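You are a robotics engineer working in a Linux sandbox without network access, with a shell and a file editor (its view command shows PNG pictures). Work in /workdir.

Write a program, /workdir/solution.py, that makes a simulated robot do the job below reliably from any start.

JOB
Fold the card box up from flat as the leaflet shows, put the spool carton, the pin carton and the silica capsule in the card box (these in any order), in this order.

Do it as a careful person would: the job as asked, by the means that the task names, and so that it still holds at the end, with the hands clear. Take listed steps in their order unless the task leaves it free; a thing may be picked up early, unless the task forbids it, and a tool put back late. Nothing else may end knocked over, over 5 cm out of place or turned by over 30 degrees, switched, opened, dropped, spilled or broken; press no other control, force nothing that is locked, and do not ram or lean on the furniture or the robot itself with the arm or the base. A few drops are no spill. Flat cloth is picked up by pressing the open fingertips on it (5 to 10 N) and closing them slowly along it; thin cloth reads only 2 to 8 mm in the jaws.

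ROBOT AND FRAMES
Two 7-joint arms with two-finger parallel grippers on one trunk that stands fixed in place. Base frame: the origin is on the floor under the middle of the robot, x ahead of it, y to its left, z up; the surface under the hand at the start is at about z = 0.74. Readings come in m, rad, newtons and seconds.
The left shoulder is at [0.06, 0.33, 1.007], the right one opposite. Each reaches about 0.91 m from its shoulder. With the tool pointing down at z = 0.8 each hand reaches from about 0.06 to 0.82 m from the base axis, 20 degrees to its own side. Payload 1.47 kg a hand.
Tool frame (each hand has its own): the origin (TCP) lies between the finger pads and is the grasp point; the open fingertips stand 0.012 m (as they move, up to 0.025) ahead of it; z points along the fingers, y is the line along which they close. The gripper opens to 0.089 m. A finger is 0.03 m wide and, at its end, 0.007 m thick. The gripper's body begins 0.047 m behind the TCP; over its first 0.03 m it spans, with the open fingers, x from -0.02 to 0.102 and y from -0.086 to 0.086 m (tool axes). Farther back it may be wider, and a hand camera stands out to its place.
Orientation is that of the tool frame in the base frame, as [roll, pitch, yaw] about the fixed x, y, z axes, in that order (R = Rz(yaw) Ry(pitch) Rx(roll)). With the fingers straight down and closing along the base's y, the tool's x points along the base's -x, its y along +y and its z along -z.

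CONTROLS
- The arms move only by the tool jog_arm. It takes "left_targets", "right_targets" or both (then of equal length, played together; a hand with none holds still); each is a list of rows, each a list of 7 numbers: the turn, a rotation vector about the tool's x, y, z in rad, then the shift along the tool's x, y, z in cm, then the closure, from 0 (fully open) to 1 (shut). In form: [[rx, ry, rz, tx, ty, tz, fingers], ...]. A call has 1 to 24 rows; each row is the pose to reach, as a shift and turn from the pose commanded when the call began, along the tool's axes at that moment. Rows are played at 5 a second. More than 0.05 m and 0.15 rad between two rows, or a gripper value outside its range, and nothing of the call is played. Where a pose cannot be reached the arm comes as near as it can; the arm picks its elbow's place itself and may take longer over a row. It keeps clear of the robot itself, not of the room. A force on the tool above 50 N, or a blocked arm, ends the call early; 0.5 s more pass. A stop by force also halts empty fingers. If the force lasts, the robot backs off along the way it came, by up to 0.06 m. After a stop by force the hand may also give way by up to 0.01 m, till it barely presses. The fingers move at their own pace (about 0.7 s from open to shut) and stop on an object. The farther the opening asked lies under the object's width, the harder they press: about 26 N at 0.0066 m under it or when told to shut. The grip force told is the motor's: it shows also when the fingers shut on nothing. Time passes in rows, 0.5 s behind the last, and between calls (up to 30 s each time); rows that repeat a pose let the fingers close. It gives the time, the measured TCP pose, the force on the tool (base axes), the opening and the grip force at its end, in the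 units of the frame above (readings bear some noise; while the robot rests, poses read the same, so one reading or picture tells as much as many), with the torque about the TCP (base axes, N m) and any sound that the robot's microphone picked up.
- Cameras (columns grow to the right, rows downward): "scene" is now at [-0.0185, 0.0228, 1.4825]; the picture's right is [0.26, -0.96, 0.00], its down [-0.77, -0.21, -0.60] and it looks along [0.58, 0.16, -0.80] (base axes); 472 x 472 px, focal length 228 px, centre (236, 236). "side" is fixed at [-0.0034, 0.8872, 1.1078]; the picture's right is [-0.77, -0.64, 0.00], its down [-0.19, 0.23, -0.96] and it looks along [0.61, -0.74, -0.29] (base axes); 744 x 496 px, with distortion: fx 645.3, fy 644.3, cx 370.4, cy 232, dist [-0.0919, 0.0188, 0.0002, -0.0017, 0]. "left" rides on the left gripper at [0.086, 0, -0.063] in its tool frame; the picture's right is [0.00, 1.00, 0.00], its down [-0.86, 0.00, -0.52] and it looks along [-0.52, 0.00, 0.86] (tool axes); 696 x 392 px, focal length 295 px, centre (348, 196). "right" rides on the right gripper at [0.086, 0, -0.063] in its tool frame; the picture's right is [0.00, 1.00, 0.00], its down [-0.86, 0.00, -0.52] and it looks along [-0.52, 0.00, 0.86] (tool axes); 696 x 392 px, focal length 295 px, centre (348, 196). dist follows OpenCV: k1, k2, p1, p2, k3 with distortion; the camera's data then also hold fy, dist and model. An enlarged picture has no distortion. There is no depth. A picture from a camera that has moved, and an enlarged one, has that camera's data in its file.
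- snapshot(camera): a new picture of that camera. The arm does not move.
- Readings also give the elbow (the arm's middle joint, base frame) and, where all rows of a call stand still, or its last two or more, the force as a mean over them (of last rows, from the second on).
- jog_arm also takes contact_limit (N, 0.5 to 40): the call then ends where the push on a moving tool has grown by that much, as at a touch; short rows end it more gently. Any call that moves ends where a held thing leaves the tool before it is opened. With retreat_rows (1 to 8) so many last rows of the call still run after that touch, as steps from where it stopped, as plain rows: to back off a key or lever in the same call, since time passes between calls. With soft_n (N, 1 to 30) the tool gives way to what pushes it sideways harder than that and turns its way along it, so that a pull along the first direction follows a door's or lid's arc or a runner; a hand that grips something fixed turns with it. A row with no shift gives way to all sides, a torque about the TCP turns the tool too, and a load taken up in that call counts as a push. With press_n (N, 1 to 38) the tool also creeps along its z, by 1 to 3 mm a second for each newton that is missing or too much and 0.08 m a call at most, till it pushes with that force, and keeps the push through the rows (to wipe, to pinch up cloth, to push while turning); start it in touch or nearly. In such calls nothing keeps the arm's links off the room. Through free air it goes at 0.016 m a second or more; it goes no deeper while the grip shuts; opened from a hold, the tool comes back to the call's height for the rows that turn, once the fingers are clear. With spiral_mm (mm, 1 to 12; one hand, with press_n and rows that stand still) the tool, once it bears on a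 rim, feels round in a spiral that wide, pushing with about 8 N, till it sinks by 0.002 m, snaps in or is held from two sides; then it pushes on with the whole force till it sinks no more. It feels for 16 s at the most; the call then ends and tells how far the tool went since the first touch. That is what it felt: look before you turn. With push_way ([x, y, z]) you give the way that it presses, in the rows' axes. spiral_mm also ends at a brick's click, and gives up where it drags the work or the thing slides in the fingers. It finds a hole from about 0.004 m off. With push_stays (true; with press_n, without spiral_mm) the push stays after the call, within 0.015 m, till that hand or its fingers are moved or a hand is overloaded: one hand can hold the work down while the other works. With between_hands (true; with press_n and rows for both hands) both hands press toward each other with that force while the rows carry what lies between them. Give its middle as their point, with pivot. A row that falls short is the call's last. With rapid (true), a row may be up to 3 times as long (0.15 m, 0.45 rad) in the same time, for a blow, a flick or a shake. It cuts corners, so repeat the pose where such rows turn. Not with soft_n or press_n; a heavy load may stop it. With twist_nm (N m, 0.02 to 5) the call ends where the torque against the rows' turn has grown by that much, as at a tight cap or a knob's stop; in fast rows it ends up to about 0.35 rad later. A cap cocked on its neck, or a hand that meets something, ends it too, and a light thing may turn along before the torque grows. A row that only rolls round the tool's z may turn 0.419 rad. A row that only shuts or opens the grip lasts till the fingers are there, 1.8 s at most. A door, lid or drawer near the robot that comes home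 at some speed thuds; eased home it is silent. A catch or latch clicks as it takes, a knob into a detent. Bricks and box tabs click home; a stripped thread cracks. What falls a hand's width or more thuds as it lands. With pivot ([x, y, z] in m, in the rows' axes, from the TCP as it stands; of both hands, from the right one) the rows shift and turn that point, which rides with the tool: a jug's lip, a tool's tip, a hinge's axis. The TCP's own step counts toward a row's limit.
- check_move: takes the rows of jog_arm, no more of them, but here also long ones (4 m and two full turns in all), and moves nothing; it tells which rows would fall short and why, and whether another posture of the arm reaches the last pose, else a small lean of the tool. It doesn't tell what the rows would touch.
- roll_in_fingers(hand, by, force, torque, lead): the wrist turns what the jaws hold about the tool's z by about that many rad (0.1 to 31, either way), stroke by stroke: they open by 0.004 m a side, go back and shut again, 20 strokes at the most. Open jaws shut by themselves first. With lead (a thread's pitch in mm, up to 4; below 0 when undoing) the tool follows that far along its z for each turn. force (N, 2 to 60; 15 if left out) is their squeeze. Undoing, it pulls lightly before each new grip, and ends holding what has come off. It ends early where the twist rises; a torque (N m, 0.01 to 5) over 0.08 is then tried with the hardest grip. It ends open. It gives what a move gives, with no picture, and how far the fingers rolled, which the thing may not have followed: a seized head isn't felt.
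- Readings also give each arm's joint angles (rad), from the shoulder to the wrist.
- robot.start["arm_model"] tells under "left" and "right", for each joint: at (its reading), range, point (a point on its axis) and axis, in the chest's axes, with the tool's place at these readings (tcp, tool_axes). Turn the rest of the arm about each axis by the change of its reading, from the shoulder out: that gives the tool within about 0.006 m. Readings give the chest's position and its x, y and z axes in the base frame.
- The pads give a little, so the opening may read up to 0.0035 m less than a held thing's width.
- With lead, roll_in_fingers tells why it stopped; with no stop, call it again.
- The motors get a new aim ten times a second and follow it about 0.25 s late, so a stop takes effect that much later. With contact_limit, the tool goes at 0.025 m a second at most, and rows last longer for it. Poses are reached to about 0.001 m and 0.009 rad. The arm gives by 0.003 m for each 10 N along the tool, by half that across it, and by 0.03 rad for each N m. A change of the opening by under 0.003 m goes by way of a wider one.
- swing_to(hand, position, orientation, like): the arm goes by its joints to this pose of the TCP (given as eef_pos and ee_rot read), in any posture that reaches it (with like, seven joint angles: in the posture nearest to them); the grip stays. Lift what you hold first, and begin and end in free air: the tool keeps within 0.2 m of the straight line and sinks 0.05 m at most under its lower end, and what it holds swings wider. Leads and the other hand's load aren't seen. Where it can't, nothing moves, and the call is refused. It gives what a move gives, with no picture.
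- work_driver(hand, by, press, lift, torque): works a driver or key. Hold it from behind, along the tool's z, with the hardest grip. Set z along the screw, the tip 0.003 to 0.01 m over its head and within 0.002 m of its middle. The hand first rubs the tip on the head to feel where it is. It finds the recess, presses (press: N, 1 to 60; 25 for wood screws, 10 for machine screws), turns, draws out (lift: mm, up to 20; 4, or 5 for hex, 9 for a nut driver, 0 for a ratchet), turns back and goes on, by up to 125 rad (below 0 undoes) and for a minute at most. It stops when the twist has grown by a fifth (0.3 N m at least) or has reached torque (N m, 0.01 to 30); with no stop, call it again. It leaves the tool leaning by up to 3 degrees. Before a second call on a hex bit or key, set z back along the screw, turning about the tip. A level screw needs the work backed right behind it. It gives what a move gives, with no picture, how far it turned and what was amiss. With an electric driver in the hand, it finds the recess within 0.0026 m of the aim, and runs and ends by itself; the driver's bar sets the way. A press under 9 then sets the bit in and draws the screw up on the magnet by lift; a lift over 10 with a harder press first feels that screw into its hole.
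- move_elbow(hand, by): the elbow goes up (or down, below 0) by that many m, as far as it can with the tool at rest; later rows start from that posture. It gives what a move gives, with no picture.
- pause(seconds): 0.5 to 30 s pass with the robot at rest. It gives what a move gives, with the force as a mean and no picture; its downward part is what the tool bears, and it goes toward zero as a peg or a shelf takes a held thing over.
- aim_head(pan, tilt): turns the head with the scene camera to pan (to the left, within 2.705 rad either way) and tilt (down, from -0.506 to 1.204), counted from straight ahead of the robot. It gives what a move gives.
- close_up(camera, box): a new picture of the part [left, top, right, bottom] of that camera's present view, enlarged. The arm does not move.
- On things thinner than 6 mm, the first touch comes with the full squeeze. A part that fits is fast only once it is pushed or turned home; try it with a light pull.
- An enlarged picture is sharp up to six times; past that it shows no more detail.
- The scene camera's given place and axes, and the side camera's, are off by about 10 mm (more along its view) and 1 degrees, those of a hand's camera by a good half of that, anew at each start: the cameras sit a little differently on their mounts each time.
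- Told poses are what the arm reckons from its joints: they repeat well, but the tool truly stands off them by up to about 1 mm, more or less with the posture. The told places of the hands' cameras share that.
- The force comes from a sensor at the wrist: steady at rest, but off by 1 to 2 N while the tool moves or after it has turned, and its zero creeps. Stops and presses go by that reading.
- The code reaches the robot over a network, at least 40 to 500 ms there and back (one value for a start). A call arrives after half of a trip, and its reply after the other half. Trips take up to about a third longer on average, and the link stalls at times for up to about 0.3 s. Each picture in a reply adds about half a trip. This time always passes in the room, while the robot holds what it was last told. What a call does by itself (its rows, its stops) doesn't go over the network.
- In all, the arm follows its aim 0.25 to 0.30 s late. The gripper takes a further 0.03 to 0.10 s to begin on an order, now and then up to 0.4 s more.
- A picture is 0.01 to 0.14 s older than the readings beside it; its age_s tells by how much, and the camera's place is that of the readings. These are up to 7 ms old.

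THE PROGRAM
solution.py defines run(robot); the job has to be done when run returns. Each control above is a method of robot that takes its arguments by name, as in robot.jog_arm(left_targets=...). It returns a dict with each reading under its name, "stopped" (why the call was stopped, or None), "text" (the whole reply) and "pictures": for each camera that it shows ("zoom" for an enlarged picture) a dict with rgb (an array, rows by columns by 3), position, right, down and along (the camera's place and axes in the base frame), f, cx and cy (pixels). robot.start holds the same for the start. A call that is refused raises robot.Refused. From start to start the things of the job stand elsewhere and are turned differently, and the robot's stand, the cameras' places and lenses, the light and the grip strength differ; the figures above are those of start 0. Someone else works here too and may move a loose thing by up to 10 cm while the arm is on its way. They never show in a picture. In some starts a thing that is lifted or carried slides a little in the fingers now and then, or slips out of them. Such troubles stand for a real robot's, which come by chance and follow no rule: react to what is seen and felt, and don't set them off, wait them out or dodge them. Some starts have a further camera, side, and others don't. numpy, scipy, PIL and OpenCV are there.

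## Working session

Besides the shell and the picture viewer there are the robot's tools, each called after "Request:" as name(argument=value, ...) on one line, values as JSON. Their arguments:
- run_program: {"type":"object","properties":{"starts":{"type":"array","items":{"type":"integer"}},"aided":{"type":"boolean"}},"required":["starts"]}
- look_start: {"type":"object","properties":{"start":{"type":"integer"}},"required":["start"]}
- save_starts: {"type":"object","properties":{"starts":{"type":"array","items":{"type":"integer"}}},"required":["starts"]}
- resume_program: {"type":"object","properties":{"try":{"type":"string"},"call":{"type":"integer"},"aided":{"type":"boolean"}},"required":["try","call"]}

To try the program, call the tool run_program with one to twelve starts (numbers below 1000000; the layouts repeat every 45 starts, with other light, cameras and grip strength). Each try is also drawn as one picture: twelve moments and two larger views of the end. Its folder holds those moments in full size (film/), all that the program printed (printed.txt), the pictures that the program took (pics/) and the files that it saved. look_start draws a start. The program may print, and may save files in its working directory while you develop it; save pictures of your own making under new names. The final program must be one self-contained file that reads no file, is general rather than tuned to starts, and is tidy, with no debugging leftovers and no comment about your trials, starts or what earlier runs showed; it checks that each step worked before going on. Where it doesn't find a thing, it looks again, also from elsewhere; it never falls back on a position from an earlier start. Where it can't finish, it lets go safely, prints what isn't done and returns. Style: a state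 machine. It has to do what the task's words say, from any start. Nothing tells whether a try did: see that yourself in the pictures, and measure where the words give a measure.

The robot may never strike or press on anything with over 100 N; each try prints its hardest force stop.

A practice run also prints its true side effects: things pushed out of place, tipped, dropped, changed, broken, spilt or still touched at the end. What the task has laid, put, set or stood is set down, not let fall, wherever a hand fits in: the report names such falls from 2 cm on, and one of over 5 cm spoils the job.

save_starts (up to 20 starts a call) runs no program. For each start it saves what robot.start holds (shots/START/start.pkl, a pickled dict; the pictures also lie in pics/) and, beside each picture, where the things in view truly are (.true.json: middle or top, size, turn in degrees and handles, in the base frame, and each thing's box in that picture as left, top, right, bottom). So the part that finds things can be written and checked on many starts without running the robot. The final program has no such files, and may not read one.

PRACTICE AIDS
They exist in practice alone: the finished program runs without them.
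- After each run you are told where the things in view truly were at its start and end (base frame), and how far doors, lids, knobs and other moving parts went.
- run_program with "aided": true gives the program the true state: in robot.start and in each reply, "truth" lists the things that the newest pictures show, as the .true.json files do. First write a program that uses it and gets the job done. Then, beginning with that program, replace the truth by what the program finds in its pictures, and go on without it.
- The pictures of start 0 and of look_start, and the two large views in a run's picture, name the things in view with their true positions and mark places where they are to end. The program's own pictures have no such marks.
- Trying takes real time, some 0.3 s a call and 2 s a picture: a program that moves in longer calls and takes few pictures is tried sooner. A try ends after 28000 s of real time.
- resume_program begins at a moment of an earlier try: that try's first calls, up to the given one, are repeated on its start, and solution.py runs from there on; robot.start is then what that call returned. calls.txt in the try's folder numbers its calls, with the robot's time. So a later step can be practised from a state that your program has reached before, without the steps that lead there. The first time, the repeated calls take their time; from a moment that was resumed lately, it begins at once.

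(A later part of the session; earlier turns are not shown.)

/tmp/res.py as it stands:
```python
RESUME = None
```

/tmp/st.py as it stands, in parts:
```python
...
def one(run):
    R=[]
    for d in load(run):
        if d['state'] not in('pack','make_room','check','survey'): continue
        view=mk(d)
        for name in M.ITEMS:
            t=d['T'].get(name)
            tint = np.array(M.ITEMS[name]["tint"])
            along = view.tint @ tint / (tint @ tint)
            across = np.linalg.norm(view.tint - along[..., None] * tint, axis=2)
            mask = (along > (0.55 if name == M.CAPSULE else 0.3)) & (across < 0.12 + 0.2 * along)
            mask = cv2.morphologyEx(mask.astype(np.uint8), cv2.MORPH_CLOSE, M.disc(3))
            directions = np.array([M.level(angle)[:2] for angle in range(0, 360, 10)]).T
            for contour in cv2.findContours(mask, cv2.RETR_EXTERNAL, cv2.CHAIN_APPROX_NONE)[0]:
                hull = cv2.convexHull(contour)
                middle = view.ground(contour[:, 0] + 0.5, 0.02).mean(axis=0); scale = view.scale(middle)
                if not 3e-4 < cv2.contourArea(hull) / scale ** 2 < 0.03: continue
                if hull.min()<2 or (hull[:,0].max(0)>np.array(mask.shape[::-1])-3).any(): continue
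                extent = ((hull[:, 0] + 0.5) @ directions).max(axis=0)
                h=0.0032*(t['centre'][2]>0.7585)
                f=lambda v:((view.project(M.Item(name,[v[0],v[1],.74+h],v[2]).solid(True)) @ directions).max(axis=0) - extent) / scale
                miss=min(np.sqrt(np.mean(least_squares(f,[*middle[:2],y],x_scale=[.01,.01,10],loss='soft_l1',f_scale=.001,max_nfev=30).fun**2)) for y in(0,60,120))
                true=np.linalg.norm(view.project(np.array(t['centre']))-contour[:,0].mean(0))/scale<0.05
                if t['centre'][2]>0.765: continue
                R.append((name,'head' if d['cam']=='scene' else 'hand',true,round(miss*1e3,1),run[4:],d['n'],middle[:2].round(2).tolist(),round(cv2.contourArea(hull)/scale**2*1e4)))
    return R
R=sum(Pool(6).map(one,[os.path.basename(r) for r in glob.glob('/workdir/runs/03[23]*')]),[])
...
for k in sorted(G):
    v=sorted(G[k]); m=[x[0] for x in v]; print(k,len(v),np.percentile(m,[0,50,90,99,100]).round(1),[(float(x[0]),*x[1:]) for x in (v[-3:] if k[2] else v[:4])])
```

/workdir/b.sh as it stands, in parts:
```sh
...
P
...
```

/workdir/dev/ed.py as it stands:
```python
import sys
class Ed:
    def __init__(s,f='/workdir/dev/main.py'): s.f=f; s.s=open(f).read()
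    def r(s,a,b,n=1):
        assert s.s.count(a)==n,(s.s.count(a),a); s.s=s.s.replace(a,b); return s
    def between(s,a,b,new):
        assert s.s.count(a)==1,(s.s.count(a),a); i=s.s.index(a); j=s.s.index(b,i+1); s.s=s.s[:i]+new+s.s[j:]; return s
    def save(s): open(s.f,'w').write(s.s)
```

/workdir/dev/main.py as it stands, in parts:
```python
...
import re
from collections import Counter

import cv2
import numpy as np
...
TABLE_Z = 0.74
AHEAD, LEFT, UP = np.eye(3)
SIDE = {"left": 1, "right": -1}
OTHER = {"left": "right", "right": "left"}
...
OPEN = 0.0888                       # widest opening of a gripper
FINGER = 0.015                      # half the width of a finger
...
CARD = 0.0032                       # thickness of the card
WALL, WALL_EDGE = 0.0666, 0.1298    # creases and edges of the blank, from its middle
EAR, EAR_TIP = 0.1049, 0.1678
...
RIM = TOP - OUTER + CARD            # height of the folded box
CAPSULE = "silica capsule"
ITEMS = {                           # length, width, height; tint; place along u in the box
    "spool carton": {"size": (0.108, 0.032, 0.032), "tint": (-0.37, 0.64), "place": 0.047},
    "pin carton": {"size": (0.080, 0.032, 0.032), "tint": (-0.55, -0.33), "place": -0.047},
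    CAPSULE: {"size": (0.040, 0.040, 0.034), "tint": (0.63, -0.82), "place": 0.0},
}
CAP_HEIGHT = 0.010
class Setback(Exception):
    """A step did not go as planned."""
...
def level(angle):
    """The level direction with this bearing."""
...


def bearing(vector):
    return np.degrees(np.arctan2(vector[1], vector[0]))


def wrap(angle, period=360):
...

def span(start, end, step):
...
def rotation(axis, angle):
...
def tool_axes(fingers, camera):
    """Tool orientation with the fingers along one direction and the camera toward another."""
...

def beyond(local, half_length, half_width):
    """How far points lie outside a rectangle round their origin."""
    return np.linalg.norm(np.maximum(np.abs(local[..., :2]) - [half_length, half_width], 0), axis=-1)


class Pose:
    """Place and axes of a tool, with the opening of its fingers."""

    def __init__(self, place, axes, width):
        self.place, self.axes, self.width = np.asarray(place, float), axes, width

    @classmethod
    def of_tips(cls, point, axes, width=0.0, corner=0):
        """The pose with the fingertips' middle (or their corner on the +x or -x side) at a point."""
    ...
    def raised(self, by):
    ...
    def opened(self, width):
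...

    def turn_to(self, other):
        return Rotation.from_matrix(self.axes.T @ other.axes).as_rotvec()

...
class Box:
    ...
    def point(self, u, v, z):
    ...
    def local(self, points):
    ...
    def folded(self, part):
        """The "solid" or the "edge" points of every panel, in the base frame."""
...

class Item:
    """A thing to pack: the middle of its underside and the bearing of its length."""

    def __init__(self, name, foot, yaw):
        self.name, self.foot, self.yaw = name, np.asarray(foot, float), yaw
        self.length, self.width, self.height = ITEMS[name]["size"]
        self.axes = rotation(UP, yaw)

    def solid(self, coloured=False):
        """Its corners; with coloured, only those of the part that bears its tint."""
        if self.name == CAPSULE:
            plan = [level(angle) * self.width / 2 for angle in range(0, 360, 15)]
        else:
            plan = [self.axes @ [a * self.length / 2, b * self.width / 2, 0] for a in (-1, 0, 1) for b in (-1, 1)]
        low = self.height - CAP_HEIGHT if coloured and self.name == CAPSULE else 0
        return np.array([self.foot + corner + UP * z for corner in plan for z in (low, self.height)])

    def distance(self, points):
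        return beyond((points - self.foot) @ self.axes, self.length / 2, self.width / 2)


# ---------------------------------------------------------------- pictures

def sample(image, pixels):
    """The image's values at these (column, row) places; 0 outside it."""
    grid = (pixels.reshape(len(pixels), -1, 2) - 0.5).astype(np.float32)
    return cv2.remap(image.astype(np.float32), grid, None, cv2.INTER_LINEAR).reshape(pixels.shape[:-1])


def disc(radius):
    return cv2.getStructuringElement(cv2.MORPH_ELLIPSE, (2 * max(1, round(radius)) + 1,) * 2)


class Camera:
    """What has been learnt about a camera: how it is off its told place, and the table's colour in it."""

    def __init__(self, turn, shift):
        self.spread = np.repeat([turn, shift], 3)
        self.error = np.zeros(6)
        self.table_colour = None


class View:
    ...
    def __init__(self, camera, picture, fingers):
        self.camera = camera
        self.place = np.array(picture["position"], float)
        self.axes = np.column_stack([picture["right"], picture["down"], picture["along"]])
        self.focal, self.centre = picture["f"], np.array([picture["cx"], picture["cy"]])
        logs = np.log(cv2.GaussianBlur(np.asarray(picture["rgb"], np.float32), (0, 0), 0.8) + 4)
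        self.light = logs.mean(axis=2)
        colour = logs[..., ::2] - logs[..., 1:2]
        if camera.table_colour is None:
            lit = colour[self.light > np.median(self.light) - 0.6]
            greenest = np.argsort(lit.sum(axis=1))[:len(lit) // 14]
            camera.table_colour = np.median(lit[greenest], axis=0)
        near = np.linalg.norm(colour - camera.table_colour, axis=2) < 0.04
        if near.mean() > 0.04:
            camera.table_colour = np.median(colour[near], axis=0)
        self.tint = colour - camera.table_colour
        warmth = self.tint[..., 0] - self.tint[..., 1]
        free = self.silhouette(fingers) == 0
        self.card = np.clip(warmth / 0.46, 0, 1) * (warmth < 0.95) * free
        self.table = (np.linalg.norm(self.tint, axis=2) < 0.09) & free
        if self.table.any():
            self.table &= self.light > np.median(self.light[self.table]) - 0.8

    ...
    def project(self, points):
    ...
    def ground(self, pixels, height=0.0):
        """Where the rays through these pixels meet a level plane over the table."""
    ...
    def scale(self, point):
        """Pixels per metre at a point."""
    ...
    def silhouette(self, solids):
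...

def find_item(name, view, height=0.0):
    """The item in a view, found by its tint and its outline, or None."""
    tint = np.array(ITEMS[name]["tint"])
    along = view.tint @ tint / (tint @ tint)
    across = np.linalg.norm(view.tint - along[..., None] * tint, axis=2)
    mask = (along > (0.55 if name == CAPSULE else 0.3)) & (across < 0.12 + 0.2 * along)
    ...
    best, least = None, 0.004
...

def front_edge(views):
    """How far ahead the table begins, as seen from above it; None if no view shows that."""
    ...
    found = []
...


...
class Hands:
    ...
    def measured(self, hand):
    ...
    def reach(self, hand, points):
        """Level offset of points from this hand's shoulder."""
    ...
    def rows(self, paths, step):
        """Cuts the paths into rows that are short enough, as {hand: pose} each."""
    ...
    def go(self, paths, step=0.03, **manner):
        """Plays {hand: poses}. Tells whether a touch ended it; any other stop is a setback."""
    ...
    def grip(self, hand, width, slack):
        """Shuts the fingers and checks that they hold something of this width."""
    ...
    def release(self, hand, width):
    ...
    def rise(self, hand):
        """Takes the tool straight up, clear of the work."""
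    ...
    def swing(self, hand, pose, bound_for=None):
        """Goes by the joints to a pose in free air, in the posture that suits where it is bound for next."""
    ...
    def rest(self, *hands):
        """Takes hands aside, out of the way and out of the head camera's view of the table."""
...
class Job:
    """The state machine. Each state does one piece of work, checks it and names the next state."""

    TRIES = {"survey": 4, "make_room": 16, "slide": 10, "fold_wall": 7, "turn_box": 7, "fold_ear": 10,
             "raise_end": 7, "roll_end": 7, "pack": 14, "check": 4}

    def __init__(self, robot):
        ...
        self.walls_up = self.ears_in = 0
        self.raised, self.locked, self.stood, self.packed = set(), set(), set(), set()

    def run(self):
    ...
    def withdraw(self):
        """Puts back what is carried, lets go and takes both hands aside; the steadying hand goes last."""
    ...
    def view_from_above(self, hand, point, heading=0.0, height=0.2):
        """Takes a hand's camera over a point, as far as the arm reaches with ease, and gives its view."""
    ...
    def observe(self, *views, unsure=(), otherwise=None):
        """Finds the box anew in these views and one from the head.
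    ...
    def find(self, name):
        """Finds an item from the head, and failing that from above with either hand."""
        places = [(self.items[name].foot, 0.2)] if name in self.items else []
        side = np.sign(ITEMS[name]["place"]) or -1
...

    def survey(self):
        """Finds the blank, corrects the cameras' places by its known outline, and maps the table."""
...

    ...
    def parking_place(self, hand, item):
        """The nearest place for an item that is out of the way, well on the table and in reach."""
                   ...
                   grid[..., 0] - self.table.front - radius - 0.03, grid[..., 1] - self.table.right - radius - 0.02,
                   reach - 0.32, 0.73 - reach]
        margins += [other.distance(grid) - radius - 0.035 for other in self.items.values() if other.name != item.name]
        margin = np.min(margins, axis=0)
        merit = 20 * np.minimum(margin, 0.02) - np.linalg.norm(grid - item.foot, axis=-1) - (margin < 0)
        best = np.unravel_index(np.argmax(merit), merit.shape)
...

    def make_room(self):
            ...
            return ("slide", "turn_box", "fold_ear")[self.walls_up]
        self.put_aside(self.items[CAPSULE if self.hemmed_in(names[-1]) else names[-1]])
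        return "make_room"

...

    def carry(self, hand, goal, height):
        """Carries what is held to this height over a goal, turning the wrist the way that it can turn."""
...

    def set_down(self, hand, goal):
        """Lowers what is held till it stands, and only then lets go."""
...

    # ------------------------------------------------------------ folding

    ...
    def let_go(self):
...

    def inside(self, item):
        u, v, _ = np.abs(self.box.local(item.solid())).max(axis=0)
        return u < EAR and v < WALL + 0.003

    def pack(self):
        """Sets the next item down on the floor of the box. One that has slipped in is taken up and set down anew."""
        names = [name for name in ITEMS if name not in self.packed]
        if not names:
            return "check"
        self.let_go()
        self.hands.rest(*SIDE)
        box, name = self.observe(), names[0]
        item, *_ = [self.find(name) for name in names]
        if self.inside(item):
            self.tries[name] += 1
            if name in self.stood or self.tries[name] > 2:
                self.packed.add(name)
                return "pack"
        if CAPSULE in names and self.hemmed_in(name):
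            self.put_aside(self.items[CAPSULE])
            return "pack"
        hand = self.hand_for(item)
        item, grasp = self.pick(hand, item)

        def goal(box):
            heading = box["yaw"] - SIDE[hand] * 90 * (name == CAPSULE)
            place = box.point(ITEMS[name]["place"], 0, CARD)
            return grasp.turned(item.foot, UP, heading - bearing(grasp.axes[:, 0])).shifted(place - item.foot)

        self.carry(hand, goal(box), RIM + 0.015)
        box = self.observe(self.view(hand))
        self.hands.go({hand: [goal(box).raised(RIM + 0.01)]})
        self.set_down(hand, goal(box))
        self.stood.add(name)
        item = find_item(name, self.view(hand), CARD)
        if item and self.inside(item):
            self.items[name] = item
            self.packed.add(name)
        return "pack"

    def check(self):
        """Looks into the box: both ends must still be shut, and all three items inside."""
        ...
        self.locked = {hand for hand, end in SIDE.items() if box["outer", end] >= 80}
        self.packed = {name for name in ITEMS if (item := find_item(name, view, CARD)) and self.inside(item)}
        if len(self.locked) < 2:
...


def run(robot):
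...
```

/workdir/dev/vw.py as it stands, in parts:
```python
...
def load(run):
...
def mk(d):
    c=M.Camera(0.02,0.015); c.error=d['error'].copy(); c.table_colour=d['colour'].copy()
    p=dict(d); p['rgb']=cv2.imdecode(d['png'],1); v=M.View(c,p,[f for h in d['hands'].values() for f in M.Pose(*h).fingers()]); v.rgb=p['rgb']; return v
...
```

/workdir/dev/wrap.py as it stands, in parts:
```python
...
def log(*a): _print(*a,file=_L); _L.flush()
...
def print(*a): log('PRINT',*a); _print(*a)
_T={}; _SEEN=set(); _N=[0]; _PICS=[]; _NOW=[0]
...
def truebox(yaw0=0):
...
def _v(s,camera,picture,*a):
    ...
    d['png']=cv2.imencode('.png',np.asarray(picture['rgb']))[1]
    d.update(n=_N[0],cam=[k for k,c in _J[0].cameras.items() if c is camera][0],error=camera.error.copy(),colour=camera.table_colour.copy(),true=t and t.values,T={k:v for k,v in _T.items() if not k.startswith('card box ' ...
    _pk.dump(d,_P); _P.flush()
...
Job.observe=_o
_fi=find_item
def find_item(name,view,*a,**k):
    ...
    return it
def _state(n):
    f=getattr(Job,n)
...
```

View /workdir/dev/m.png

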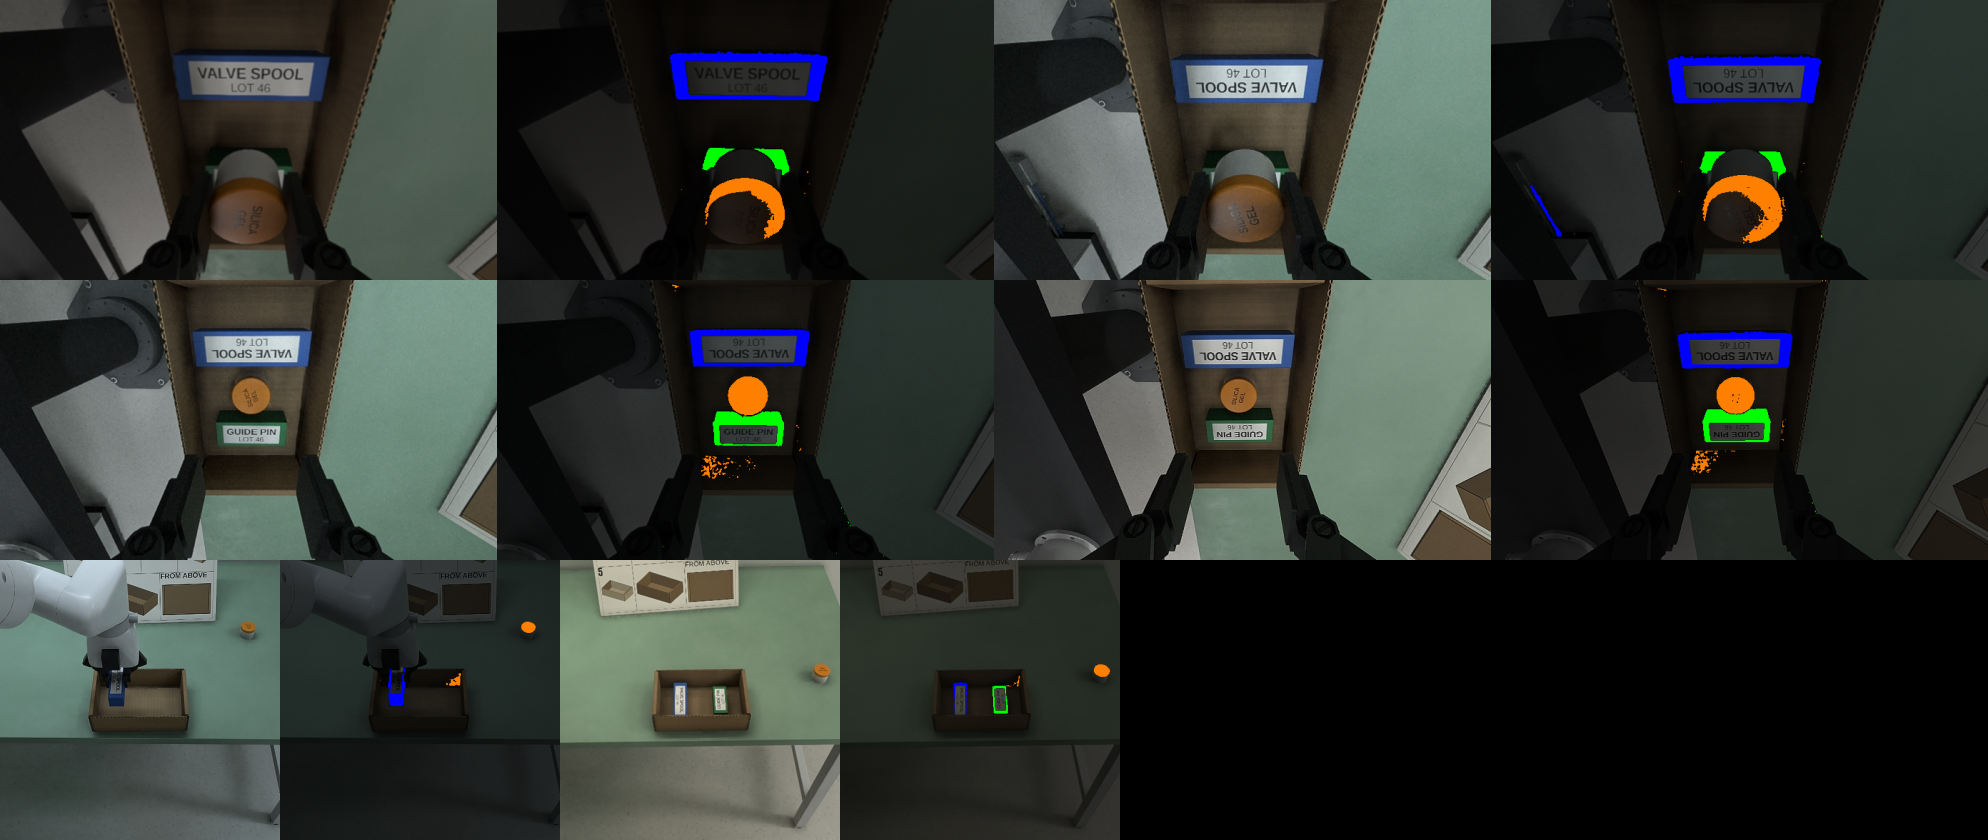

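```bash
cd /workdir && python3 - <<'P'
s=open('/tmp/st.py').read()
s=s.replace("""                R.append((name,""","""                reg=cv2.drawContours(np.zeros_like(mask),[contour],0,1,-1)&mask
                pk=np.percentile(along[reg>0],75)
                hov=d['cam']!='scene' and np.linalg.norm(d['hands'][d['cam']][0][:2]-t['centre'][:2])<0.05 and d['hands'][d['cam']][2]>0.045
                if hov and true: R.append((name,'HOVER'+str(int(h>0))+str(int(d['hands'][d['cam']][0][2]>0.85)),True,round(miss*1e3,1),run[4:],d['n']))
                miss=pk/1e3*100
                R.append((name,""").replace("(v[-3:] if k[2] else v[:4])","(v[-2:] if 'HOV' in k[1] or not k[2] else v[:2])").replace("[0,50,90,99,100]","[0,5,50,95,100]").replace("03[23]*","03[0123]*")
open('/tmp/st2.py','w').write(s)
P
OMP_NUM_THREADS=1 python3 /tmp/st2.py | sed 's/np\.//'
```

```text
('pin carton', 'HOVER00', True) 33 [0.5 0.5 0.8 1.  1.2] [(1.0, 'start44', 36), (1.2, 'start14', 32)]
('pin carton', 'HOVER01', True) 33 [0.8 0.9 1.  1.3 1.4] [(1.3, 'start39', 30), (1.4, 'start39', 30)]
('pin carton', 'HOVER11', True) 31 [1.5 1.6 1.8 2.3 2.3] [(2.3, 'start44', 378), (2.3, 'start5011', 404)]
('pin carton', 'hand', True_) 209 [ 52.9  75.   94.5 122.6 137.7] [(52.9, 'start10', 380, [0.37, 0.03], 13), (69.4, 'start39', 30, [0.51, -0.24], 28)]
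('pin carton', 'head', True_) 367 [ 60.5  67.4 101.1 122.2 129.1] [(60.5, 'start19', 4, [0.56, -0.24], 15), (61.6, 'start4034', 358, [0.42, -0.01], 22)]
('silica capsule', 'HOVER00', True) 19 [0.8 0.8 1.1 1.3 1.5] [(1.3, 'start32', 360), (1.5, 'start14', 353)]
('silica capsule', 'HOVER01', True) 19 [0.7 0.8 1.1 1.3 1.3] [(1.3, 'start32', 358), (1.3, 'start42', 341)]
('silica capsule', 'HOVER11', True) 32 [0.4 0.5 0.7 0.8 0.9] [(0.8, 'start42', 357), (0.9, 'start44', 380)]
('silica capsule', 'hand', False_) 71 [55.8 55.9 58.  61.6 64.2] [(62.7, 'start5011', 376, [0.44, -0.06], 14), (64.2, 'start4034', 349, [0.37, -0.07], 12)]
('silica capsule', 'hand', True_) 148 [ 67.9  75.5  93.8 110.3 127. ] [(67.9, 'start15', 428, [0.82, -0.25], 15), (69.3, 'start15', 348, [0.82, -0.25], 15)]
('silica capsule', 'head', False_) 74 [56.8 57.2 61.6 69.5 70.6] [(70.4, 'start15', 416, [0.56, -0.06], 7), (70.6, 'start42', 297, [0.53, -0.04], 10)]
('silica capsule', 'head', True_) 419 [ 78.9  89.6 111.2 118.4 123.2] [(78.9, 'start32', 375, [0.38, 0.04], 14), (80.8, 'start2021', 4, [0.64, -0.35], 5)]
('spool carton', 'HOVER00', True) 35 [0.2 0.3 0.4 0.6 3.5] [(0.7, 'start36', 346), (3.5, 'start36', 337)]
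('spool carton', 'HOVER01', True) 35 [0.4 0.5 0.7 1.  1. ] [(1.0, 'start36', 362), (1.0, 'start5011', 34)]
('spool carton', 'HOVER11', True) 30 [0.8 0.9 1.4 1.8 2. ] [(1.9, 'start32', 332), (2.0, 'start3029', 365)]
('spool carton', 'hand', False_) 27 [49.5 50.5 60.2 76.  90.6] [(76.8, 'start1003', 11, [0.34, -0.21], 3), (90.6, 'start42', 341, [0.41, 0.07], 50)]
('spool carton', 'hand', True_) 228 [ 84.6  87.1  96.  104.3 107.6] [(84.6, 'start15', 442, [0.51, 0.08], 45), (84.9, 'start39', 383, [0.47, 0.1], 47)]
('spool carton', 'head', False_) 10 [67.3 67.5 71.6 83.6 84.8] [(82.1, 'start1038', 27, [0.54, 1.09], 88), (84.8, 'start1038', 4, [0.56, 1.11], 91)]
('spool carton', 'head', True_) 276 [ 70.4  77.2  99.5 104.5 105.4] [(70.4, 'start10', 27, [0.38, 0.33], 44), (70.7, 'start10', 4, [0.39, 0.36], 46)]
```

```bash
cd /workdir && cat > /tmp/st3.py <<'P'
import sys,glob,os; sys.path.insert(0,'/workdir/dev')
from vw import *
from multiprocessing import Pool
def one(run):
    T=[];F=[];ref={}; rng=np.random.default_rng(0)
    for d in load(run):
        if d['state'] not in('pack','make_room','check','survey'): continue
        view=mk(d); ref.setdefault(d['cam'],np.median(view.light[view.table]))
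        if d['state']=='survey' and d['cam']!='scene': continue
        t=d['T'].get(M.CAPSULE); tint=np.array(M.ITEMS[M.CAPSULE]['tint'])
        along = view.tint @ tint / (tint @ tint); L=view.light-ref[d['cam']]
        c=np.array(t['centre']); top=np.array([c+[0,0,.017]+M.level(a)*.013 for a in range(0,360,20)])
        s=view.silhouette([top])>0; far=cv2.dilate(view.silhouette([M.Item(M.CAPSULE,c-[0,0,.017],0).solid()]),M.disc(25))==0
        if c[2]<.765 and s.sum()>50 and np.percentile(along[s],50)>0.45 and np.percentile(along[s],3)>0.3:
            i=rng.integers(0,s.sum(),30); T+=list(zip(along[s][i],L[s][i]))
        f=far&(along>0.4)
        if f.sum()>20 and c[2]<.765: i=rng.integers(0,f.sum(),min(300,f.sum())); F+=list(zip(along[f][i],L[f][i]))
    return T,F
R=Pool(6).map(one,[os.path.basename(r) for r in glob.glob('/workdir/runs/03[0123]*')])
T=np.array(sum((r[0] for r in R),[])); F=np.array(sum((r[1] for r in R),[]))
im=np.full((450,600,3),255,np.uint8); P=lambda a,l:(int((a-.3)*600),int((0.8-l)*150))
for a in np.arange(.3,1.3,.1): cv2.line(im,P(a,1),P(a,-3),(220,220,220)); cv2.putText(im,f'{a:.1f}',P(a,.7),0,.4,0)
for l in np.arange(-2,1,.5): cv2.line(im,P(0,l),P(2,l),(220,220,220)); cv2.putText(im,f'{l:.1f}',P(.3,l),0,.4,0)
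for a,l in F: cv2.circle(im,P(a,l),0,(255,0,0))
for a,l in T: cv2.circle(im,P(a,l),0,(0,0,255))
cv2.imwrite('dev/m.png',im)
P
OMP_NUM_THREADS=1 python3 /tmp/st3.py
```

```text
(no output)
```

View /workdir/dev/m.png

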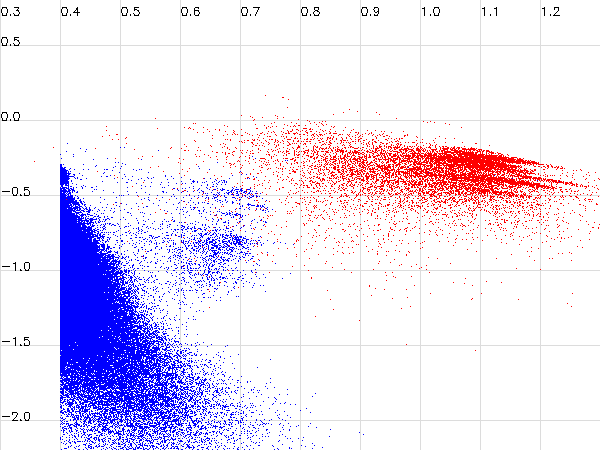

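```bash
cd /workdir && cat > /tmp/e.py <<'P'
import sys; sys.path.insert(0,'/workdir/dev')
from ed import Ed
e=Ed()
e.between('def beyond(local','class Pose:','''def beyond(local, half_length, half_width):
    """How far points lie outside a rectangle round their origin; below 0 within it."""
    past = np.abs(local[..., :2]) - [half_length, half_width]
    return np.linalg.norm(np.maximum(past, 0), axis=-1) + np.minimum(past.max(axis=-1), 0)


''')
e.r('''    def turn_to(self, other):''','''    def clearance(self, points):
        """How far the nearest of these points is from the fingers, the gap between them and the gripper's body."""
        x, y, z = ((points - self.place) @ self.axes).T
        thickness = np.interp(z, [-0.047, -0.01, 0.016, 0.024], [0.035, 0.016, 0.013, 0.007])
        fingers = np.max([abs(x) - FINGER, abs(y) - self.width / 2 - thickness, z - 0.025], axis=0)
        body = np.max([abs(x - 0.045) - 0.065, abs(y) - 0.086, z + 0.047], axis=0)
        return min(fingers.min(), body.min())

    def turn_to(self, other):''')
e.between('class Item:','# ---------------------------------------------------------------- pictures','''class Item:
    """A thing to pack: its middle and its axes, which run along its length, across it and to its top."""

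    def __init__(self, name, middle, axes):
        self.name, self.middle, self.axes = name, middle, axes
        self.length, self.width, self.height = ITEMS[name]["size"]

    def shifted(self, by):
        return Item(self.name, self.middle + by, self.axes)

    def carried(self, start, end):
        """The item after the tool that holds it has gone from one pose to another."""
        turn = end.axes @ start.axes.T
        return Item(self.name, end.place + turn @ (self.middle - start.place), turn @ self.axes)

    def solid(self, coloured=False):
        """Points on its edges; with coloured, only on the part that bears its tint."""
        if self.name == CAPSULE:
            plan = COMPASS * self.width / 2
        else:
            plan = np.array([(x * self.length, y * self.width, 0) for x in span(-0.5, 0.5, 0.15) for y in (-0.5, 0.5)])
        depth = CAP_HEIGHT if coloured and self.name == CAPSULE else self.height
        return self.middle + (np.concatenate([plan, plan - UP * depth]) + UP * self.height / 2) @ self.axes.T

    def foot(self):
        """The point under its middle that is level with its lowest corner."""
        return np.array([*self.middle[:2], self.solid()[:, 2].min()])

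    def slope(self):
        return 0.0 if self.name == CAPSULE else np.degrees(np.arcsin(min(1, abs(self.axes[2, 0]))))

    def across(self):
        """The directions, not too steep, along which the fingers can close on it."""
        ways = (COMPASS if self.name == CAPSULE else np.array([LEFT, -LEFT, UP, -UP])) @ self.axes.T
        return ways[np.abs(ways[:, 2]) < 0.75]

    def distance(self, points):
        """Level distance of points from it."""
        return beyond((points - self.middle) @ rotation(UP, bearing(self.axes[:, 0])), self.length / 2, self.width / 2)


''')
e.r('''def bearing(vector):''','''COMPASS = np.array([level(angle) for angle in range(0, 360, 10)])


def bearing(vector):''')
e.r('''and the table's colour in it."""''','''and how the table looks in it."""''')
e.r("        self.table_colour = None\n","        self.table_colour = self.table_light = None\n")
e.between('''        self.light = logs.mean(axis=2)''','''        near = np.linalg''','''        light, colour = logs.mean(axis=2), logs[..., ::2] - logs[..., 1:2]
        if camera.table_colour is None:
            lit = light > np.median(light) - 0.6
            greenest = np.argsort(colour[lit].sum(axis=1))[:lit.sum() // 14]
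            camera.table_colour = np.median(colour[lit][greenest], axis=0)
            camera.table_light = np.median(light[lit][greenest])
''')
e.r("        self.tint = colour - camera.table_colour\n","        self.light, self.tint = light - camera.table_light, colour - camera.table_colour\n")
e.between('def find_item(name','def front_edge','''def patches(name, view, height=0.0):
    """The whole patches of an item's tint, largest first: (the item's middle if it lay flat, the patch's extents).

    Card in deep shade is nearly as orange as the capsule's cap, so dark pixels need more of that tint.
    """
    tint = np.array(ITEMS[name]["tint"])
    along = view.tint @ tint / (tint @ tint)
    across = np.linalg.norm(view.tint - along[..., None] * tint, axis=2)
    least = np.maximum(0.48, 0.43 - 0.2 * view.light) if name == CAPSULE else 0.3
    mask = ((along > least) & (across < 0.12 + 0.2 * along)).astype(np.uint8)
    contours = cv2.findContours(cv2.morphologyEx(mask, cv2.MORPH_CLOSE, disc(3)), cv2.RETR_EXTERNAL,
                                cv2.CHAIN_APPROX_SIMPLE)[0]
    found = []
    for hull in sorted(map(cv2.convexHull, contours), key=cv2.contourArea, reverse=True)[:6]:
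        pixels = hull[:, 0] + 0.5
        middle = view.ground(pixels, height + ITEMS[name]["size"][2] / 2).mean(axis=0)
        whole = np.all((pixels > 1) & (pixels < np.array(mask.shape[::-1]) - 1))
        if whole and 2.5e-4 < cv2.contourArea(hull) / view.scale(middle) ** 2 < 0.03 and np.hypot(*middle[:2]) < 1.1:
            found.append((middle, (pixels @ COMPASS[:, :2].T).max(axis=0)))
    return found


def fit_item(item, sights, flat):
    """Moves an item till it has these extents in these views. Gives it with the mean miss."""
    freedoms = np.eye(6)[[0, 1, 5] if flat else slice(None)]

    def moved(steps):
        shift, turn = np.split(steps @ freedoms, 2)
        return Item(item.name, item.middle + 0.02 * shift, Rotation.from_rotvec(0.4 * turn).as_matrix() @ item.axes)

    def misses(steps):
        points = moved(steps).solid(coloured=True)
        return np.concatenate([((view.project(points) @ COMPASS[:, :2].T).max(axis=0) - extents)
                               / view.scale(item.middle) for view, extents in sights])

    fit = least_squares(misses, np.zeros(len(freedoms)), loss="soft_l1", f_scale=0.001, max_nfev=30)
    return moved(fit.x), np.sqrt(np.mean(fit.fun ** 2))


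def find_item(name, view, height=0.0, slack=0.012):
    """The item in a view, taken to lie flat at this height over the table, or None."""
    fits = [fit_item(Item(name, middle, rotation(UP, yaw)), [(view, extents)], flat=True)
            for middle, extents in patches(name, view, height) for yaw in (0, 60, 120)]
    return min(fits + [(None, slack)], key=lambda fit: fit[1])[0]


def find_tumbled(name, views):
    """The item in several views, however it lies, or None."""
    seen = [(view, *found[0]) for view in views if (found := patches(name, view))]
    if len(seen) < 2:
        return None
    views, middles, extents = zip(*seen)

    def demerit(fit):
        bare = [(view.table | (view.card > 0.8))[view.silhouette([fit[0].solid()]) > 0] for view in views]
        return fit[1] + 0.003 * np.concatenate([*bare, [True]]).mean()

    fits = [fit_item(Item(name, np.mean(middles, axis=0), rotation(UP, yaw) @ rotation(LEFT, pitch)),
                     list(zip(views, extents)), flat=False) for yaw in (0, 60, 120) for pitch in (0, -70, 70)]
    item, miss = min(fits, key=demerit)
    return item.shifted(UP * max(0, TABLE_Z + item.height / 2 - item.middle[2])) if miss < 0.007 else None


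''')
e.r('places = [(self.items[name].foot, 0.2)]','places = [(self.items[name].middle, 0.2)]')
e.r('''    def survey(self):''','''    def look_round(self, hand, name, view):
        """Looks from three sides at an item that this hand's view shows not to lie flat."""
        for place, _ in patches(name, view)[:1]:
            heading = bearing(self.hands.reach(hand, place))
            if item := find_tumbled(name, [self.view_from_above(hand, place, heading + turn) for turn in (-80, 0, 80)]):
                return item
        raise Setback(f"the {name} is not to be made out under the hand")

    def survey(self):''')
e.r('''                   reach - 0.32, 0.73 - reach]''','''                   self.outside_walls(grid) - radius - 0.04, reach - 0.32, 0.73 - reach]''')
e.r('np.linalg.norm(grid - item.foot, axis=-1)','np.linalg.norm(grid - item.middle, axis=-1)')
e.between('''        self.put_aside(self.items[CAPSULE if''','''    def carry(self''','''        self.put_aside(*self.pick(self.items[names[-1]]))
        return "make_room"

    def put_aside(self, hand, item, held):
        """Lays an item, which this hand holds in this pose, flat on a free part of the table."""
        way = self.parking_place(hand, item) - item.foot()
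        obstacles = self.obstacles(item.name)
        goal = min((held.turned(item.middle, UP, turn).shifted(way) for turn in range(0, 360, 15)),
                   key=lambda pose: self.awkwardness(hand, pose.opened(item.width + 0.028), obstacles))
        self.carry(hand, goal, 0.042 if self.walls_up == 0 else RIM + 0.015)
        self.items[item.name] = item.carried(held, goal)
        self.set_down(hand, goal, self.items[item.name])

    # ------------------------------------------------------------ handling the items

    def outside_walls(self, points):
        """How far points lie outside the walls of the folded box; below 0 within them."""
        return beyond(self.box.local(points), EAR, WALL)

    def obstacles(self, name):
        """Points on those edges of the box and of the other items that stand up from the table."""
        points = np.concatenate([np.concatenate(self.box.folded("edge"))[:, :2].reshape(-1, 3)]
                                + [other.solid() for other in self.items.values() if other.name != name])
        return points[points[:, 2] > TABLE_Z + 0.01]

    def awkwardness(self, hand, pose, obstacles):
        """A cost for a pose: little room for the camera and the fingers, a wrist near its limit, a low camera."""
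        camera = pose.place + pose.axes @ [0.1, 0, -0.063]
        sides = np.array([pose.place + pose.axes @ [x, y, 0.01] for x in (-FINGER, FINGER) for y in (-0.045, 0.045)])
        clearance = pose.clearance(obstacles)
        tight = (max(0, 0.02 - self.table.room(camera) - 0.3 * (camera[2] - TABLE_Z))
                 + max(0, 0.03 - self.table.room(sides).min()) + max(0, 0.012 - clearance))
        twist = abs(wrap(bearing(pose.axes[:, 0]) - bearing(self.hands.reach(hand, pose.place))))
        askew = abs(pose.axes[2, 1]) + max(0, -pose.axes[2, 0])
        return 100 * tight + 10 * (clearance < 0.002) + twist / 180 + 20 * (twist > 165) + 10 * askew

    def best_grasp(self, hand, item, obstacles):
        """The best pose of the open fingers round an item, and its cost. They lean outward at the end of the reach."""
        offset = self.hands.reach(hand, item.middle)
        lean = rotation(np.cross(offset, UP), np.clip((np.linalg.norm(offset) - 0.70) / 0.0036, 0, 40))
        options = []
        for closing, part, gap in product(item.across(), (0, -0.2, 0.2, -0.4, 0.4), (0.028, 0.014)):
            fingers = closing * closing[2] - UP
            axes = lean @ tool_axes(fingers, np.cross(closing, fingers))
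            tips = item.middle + part * (item.length - item.width) * item.axes[:, 0] + 0.008 * UP + 0.011 * axes[:, 2]
            pose = Pose.of_tips(tips, axes, item.width).opened(item.width + gap)
            if tips[2] > TABLE_Z + 0.01:
                options.append((pose, self.awkwardness(hand, pose, obstacles) + 2 * abs(part) - 30 * gap))
        return min(options, key=lambda option: option[1])

    def approach(self, hand, pose, distance):
        """Brings the tool to this distance behind a pose."""
        hands, back = self.hands, -pose.axes[:, 2]
        now, over = hands.aim[hand], pose.shifted(0.14 * back)
        if np.linalg.norm(now.place - over.place) > 0.035 or np.linalg.norm(now.turn_to(over)) > 0.5:
            hands.swing(hand, over)
        hands.go({hand: [pose.shifted(0.12 * back), pose.shifted(distance * back)]})

    def pick(self, item):
        """Comes down on an item, looking again on the way, and grips it.

        Gives the hand, the item as it saw it and the tool's pose, both turned so that the fingers close level.
        """
        hands, name, hand = self.hands, item.name, "left" if item.middle[1] > 0.06 else "right"
        obstacles, floor = self.obstacles(name), CARD * (self.outside_walls(item.middle) < 0)
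        hands.rest(OTHER[hand])
        self.approach(hand, self.best_grasp(hand, item, obstacles)[0], 0.12)
        view = self.view(hand)
        flat = find_item(name, view, floor, slack=0.0025)
        item = self.items[name] = flat or self.look_round(hand, name, view)
        grasp = self.best_grasp(hand, item, obstacles)[0]
        if grasp.clearance(obstacles) < 0.002:
            self.draw_clear(hand, item, obstacles)
            raise Setback(f"the {name} had to be drawn clear first")
        self.approach(hand, grasp, 0.035 if flat else 0.08)
        if flat:
            again = find_item(name, self.view(hand), floor)
            if again is None or np.linalg.norm(again.middle - item.middle) > 0.01:
                raise Setback(f"the {name} lies elsewhere now")
        if hands.go({hand: [grasp]}, step=0.006, contact_limit=6):
            raise Setback(f"a finger met something beside the {name}")
        hands.go({hand: [grasp.opened(item.width + (grasp.width - item.width) * part) for part in (0.65, 0.35, 0.15, 0)]})
        hands.grip(hand, item.width, 0.005 + 0.025 * abs(grasp.axes[2, 1]) if flat else 0.012)
        self.picked_at = grasp.opened(0)
        closing = grasp.axes[:, 1]
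        held = self.picked_at.turned(item.middle, np.cross(UP, closing), np.degrees(np.arcsin(closing[2])))
        return hand, flat or item.carried(grasp, held), held

    def draw_clear(self, hand, item, obstacles):
        """Draws an item with the shut fingertips to where the fingers can get round it."""
        def cost(way):
            scraping = sum(max(0, -item.shifted(way * part).distance(obstacles).min()) for part in (0.3, 0.6, 1))
            return 1000 * scraping + self.best_grasp(hand, item.shifted(way), obstacles)[1]

        hands, way = self.hands, min(0.035 * COMPASS[::2], key=cost)
        top = min((Pose.of_tips(item.middle + UP * item.height / 2, tool_axes(-UP, camera)) for camera in COMPASS),
                  key=lambda pose: self.awkwardness(hand, pose, obstacles))
        self.approach(hand, top, 0.05)
        if hands.go({hand: [top.raised(-0.008)]}, step=0.004, contact_limit=3):
            hands.go({hand: [hands.aim[hand]] * 3 + [hands.aim[hand].shifted(1.2 * way)]}, step=0.004, press_n=6)
        hands.rise(hand)

''')
e.between('''    def set_down(self''','''    # ------------------------------------------------------------ folding''','''    def set_down(self, hand, goal, item=None):
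        """Lowers what is held till it stands, and only then lets go.

        If the item, as it will be at the goal, is a sloping carton, it is laid flat about its
        lower end, turning in a light grip.
        """
        hands = self.hands
        touched = hands.go({hand: [goal.raised(-0.012)]}, step=0.003, contact_limit=3)
        stood = hands.aim[hand]
        if not touched or stood.place[2] > goal.place[2] + 0.022:
            raise Setback("what the hand holds did not come to stand where it should")
        if item and item.slope() > 15:
            points = item.solid()
            arm = goal.place + 0.02 * goal.axes[:, 2] - points[np.argmin(points[:, 2])]
            axis = goal.axes[:, 1] * np.sign(np.cross(UP, item.axes[:, 0] * item.axes[2, 0]) @ goal.axes[:, 1])
            light = stood.opened(hands.measured(hand).width - 0.002)
            hands.go({hand: [light] * 2 + [light.shifted(rotation(axis, angle) @ arm - arm)
                                           for angle in span(0, item.slope(), 5)]}, contact_limit=20)
        hands.release(hand, hands.measured(hand).width + 0.014)
        hands.rise(hand)

''')
e.between('''    def inside(self, item):''','''    def check(self):''','''    def inside(self, item):
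        return item is not None and self.outside_walls(item.solid()).max() < 0.004

    def place_in_box(self, hand, item, held):
        """The pose that sets a held item on a free part of the box's floor, as near to its own place as may be."""
        box, obstacles, own = self.box, self.obstacles(item.name), ITEMS[item.name]["place"]
        options = []
        for turned, u, v in product((False, True), own + np.arange(-26, 27) * 0.005, np.arange(-4, 5) * 0.01):
            if abs(u) < 0.08:
                turn = box["yaw"] - SIDE[hand] * 90 * turned - bearing(held.axes[:, 0])
                goal = held.turned(item.middle, UP, turn).shifted(box.point(u, v, CARD) - item.foot())
                room = min(goal.opened(item.width + 0.014).clearance(obstacles),
                           item.carried(held, goal).distance(obstacles).min())
                unusual = np.hypot(u - own, v) + 0.1 * (turned != (item.name == CAPSULE))
                options.append((goal, 100 * max(0, 0.003 - room) + unusual))
        return min(options, key=lambda option: option[1])[0]

    def pack(self):
        """Sets the next item down on the floor of the box. One that has slipped in is taken up and set down anew."""
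        names = [name for name in ITEMS if name not in self.packed]
        if not names:
            return "check"
        self.let_go()
        self.hands.rest(*SIDE)
        self.observe()
        item, *_ = [self.find(name) for name in names]
        self.tries[item.name] += self.inside(item)
        if not self.inside(item) or self.tries[item.name] <= 3:
            hand, item, held = self.pick(item)
            if item.slope() > 15:
                self.put_aside(hand, item, held)
                return "pack"
            self.carry(hand, self.place_in_box(hand, item, held), RIM + 0.015)
            self.observe(self.view(hand))
            goal = self.place_in_box(hand, item, held)
            self.hands.go({hand: [goal.raised(RIM + 0.01)]})
            self.set_down(hand, goal)
            item = find_item(item.name, self.view(hand), CARD)
        if self.inside(item):
            self.items[item.name] = item
            self.packed.add(item.name)
        return "pack"

''')
e.r('if (item := find_item(name, view, CARD)) and self.inside(item)}','if self.inside(find_item(name, view, CARD))}')
e.r('self.raised, self.locked, self.stood, self.packed = set(), set(), set(), set()','self.raised, self.locked, self.packed = set(), set(), set()')
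e.r('from collections import Counter\n','from collections import Counter\nfrom itertools import product\n')
e.save()
w=Ed('/workdir/dev/wrap.py')
w.between('_fi=find_item','def _state','''def _li(tag,name,it):
    t=_T.get(name)
    log(f'  [{_N[0]}] {tag}',name,None if it is None else f'{it.middle} yaw {wrap(bearing(it.axes[:,0]),180):.0f} slope {it.slope():.0f} up {it.axes[2,2]:.2f}',f"err {np.round((it.middle-t['centre'])*1e3,1)} {wrap(bearing(it.axes[:,0])-t['yaw']-90,180)*(name!=CAPSULE):.0f} tilt {t['tilt']}" if t and it else t and (t['centre'],t['tilt']) or '')
    return it
_fi=find_item; _ft=find_tumbled
def find_item(name,view,*a,**k): return _li('item',name,_fi(name,view,*a,**k))
def find_tumbled(name,views): return _li('TUMBLED',name,_ft(name,views))
''')
w.r("colour=camera.table_colour.copy(),","colour=camera.table_colour.copy(),tl=camera.table_light,")
w.save()
v=Ed('/workdir/dev/vw.py'); v.r("c.table_colour=d['colour'].copy()","c.table_colour=d['colour'].copy(); c.table_light=d.get('tl',4.8)").save()
P
python3 /tmp/e.py && ./b.sh && grep -n "\.foot\b[^(]\|\.yaw\|hand_for\|hemmed" dev/main.py; awk 'length>120{print FILENAME": "FNR": "length}' dev/main.py
```

```text
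dev/main.py: 741: 121
dev/main.py: 957: 121
dev/main.py: 1070: 122
```

```bash
cd /workdir && cat > dev/x_drop.py <<'P'

# ======================= drop experiment =======================
_rng=np.random.default_rng(); _DROP=set(); _carry=Job.carry; _pick=Job.pick; _H=[None]
def _p(s,item):
    r=_pick(s,item); _H[0]=item.name; return r
def _c(s,hand,goal,height):
    if _H[0] in _DROP and s.outside_walls(goal.place)<0 and s.outside_walls(s.hands.aim[hand].place)>0.05:
        _DROP.discard(_H[0]); go=s.hands.go; got=[]
        s.hands.go=lambda p,step: got.extend(r[hand] for r in s.hands.rows(p,0.003))
        _carry(s,hand,goal,height); del s.hands.go
        d=_rng.uniform(-0.025,0.025); i=next(i for i,p in enumerate(got) if s.outside_walls(p.place)<d)
        p=got[i].turned(got[i].place,UP,_rng.choice([0,1])*_rng.uniform(-60,60))
        go({hand:got[:i:8]+[p]}); s.hands.holding[hand]=None
        go({hand:[p.opened(OPEN),p.opened(OPEN).raised(.03),p.opened(OPEN).raised(.07)]},step=0.045)
        raise Setback(f'DROP {_H[0]} d={d:.3f}')
    _carry(s,hand,goal,height)
Job.carry=_c; Job.pick=_p
def EXPERIMENT(job):
    for rnd in range(3):
        _DROP.update(ITEMS); job.run()
        log('PRINT ROUND',[(n[:3],np.round(truebox().local(np.array(_T[n]['centre']))*1e3).tolist(),_T[n]['tilt']) for n in ITEMS])
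        if rnd==2 or len(job.locked)<2: break
        _DROP.clear(); _S[0]='out'
        for n in [CAPSULE,'pin carton','spool carton']*3:
            try:
                if job.outside_walls(job.items[n].middle)<0.05:
                    job.hands.rest(*SIDE); job.observe(); job.put_aside(*job.pick(job.find(n)))
            except Setback as e: log('PRINT out',e); job.withdraw()
        job.packed=set(); job.tries=Counter(); Job.survey=lambda s:'pack'
_print=lambda *a,**k: __import__('builtins').print(*a,**k) if k else None
P
./b.sh - 0 dev/x_drop.py
```

```text
(no output)
```

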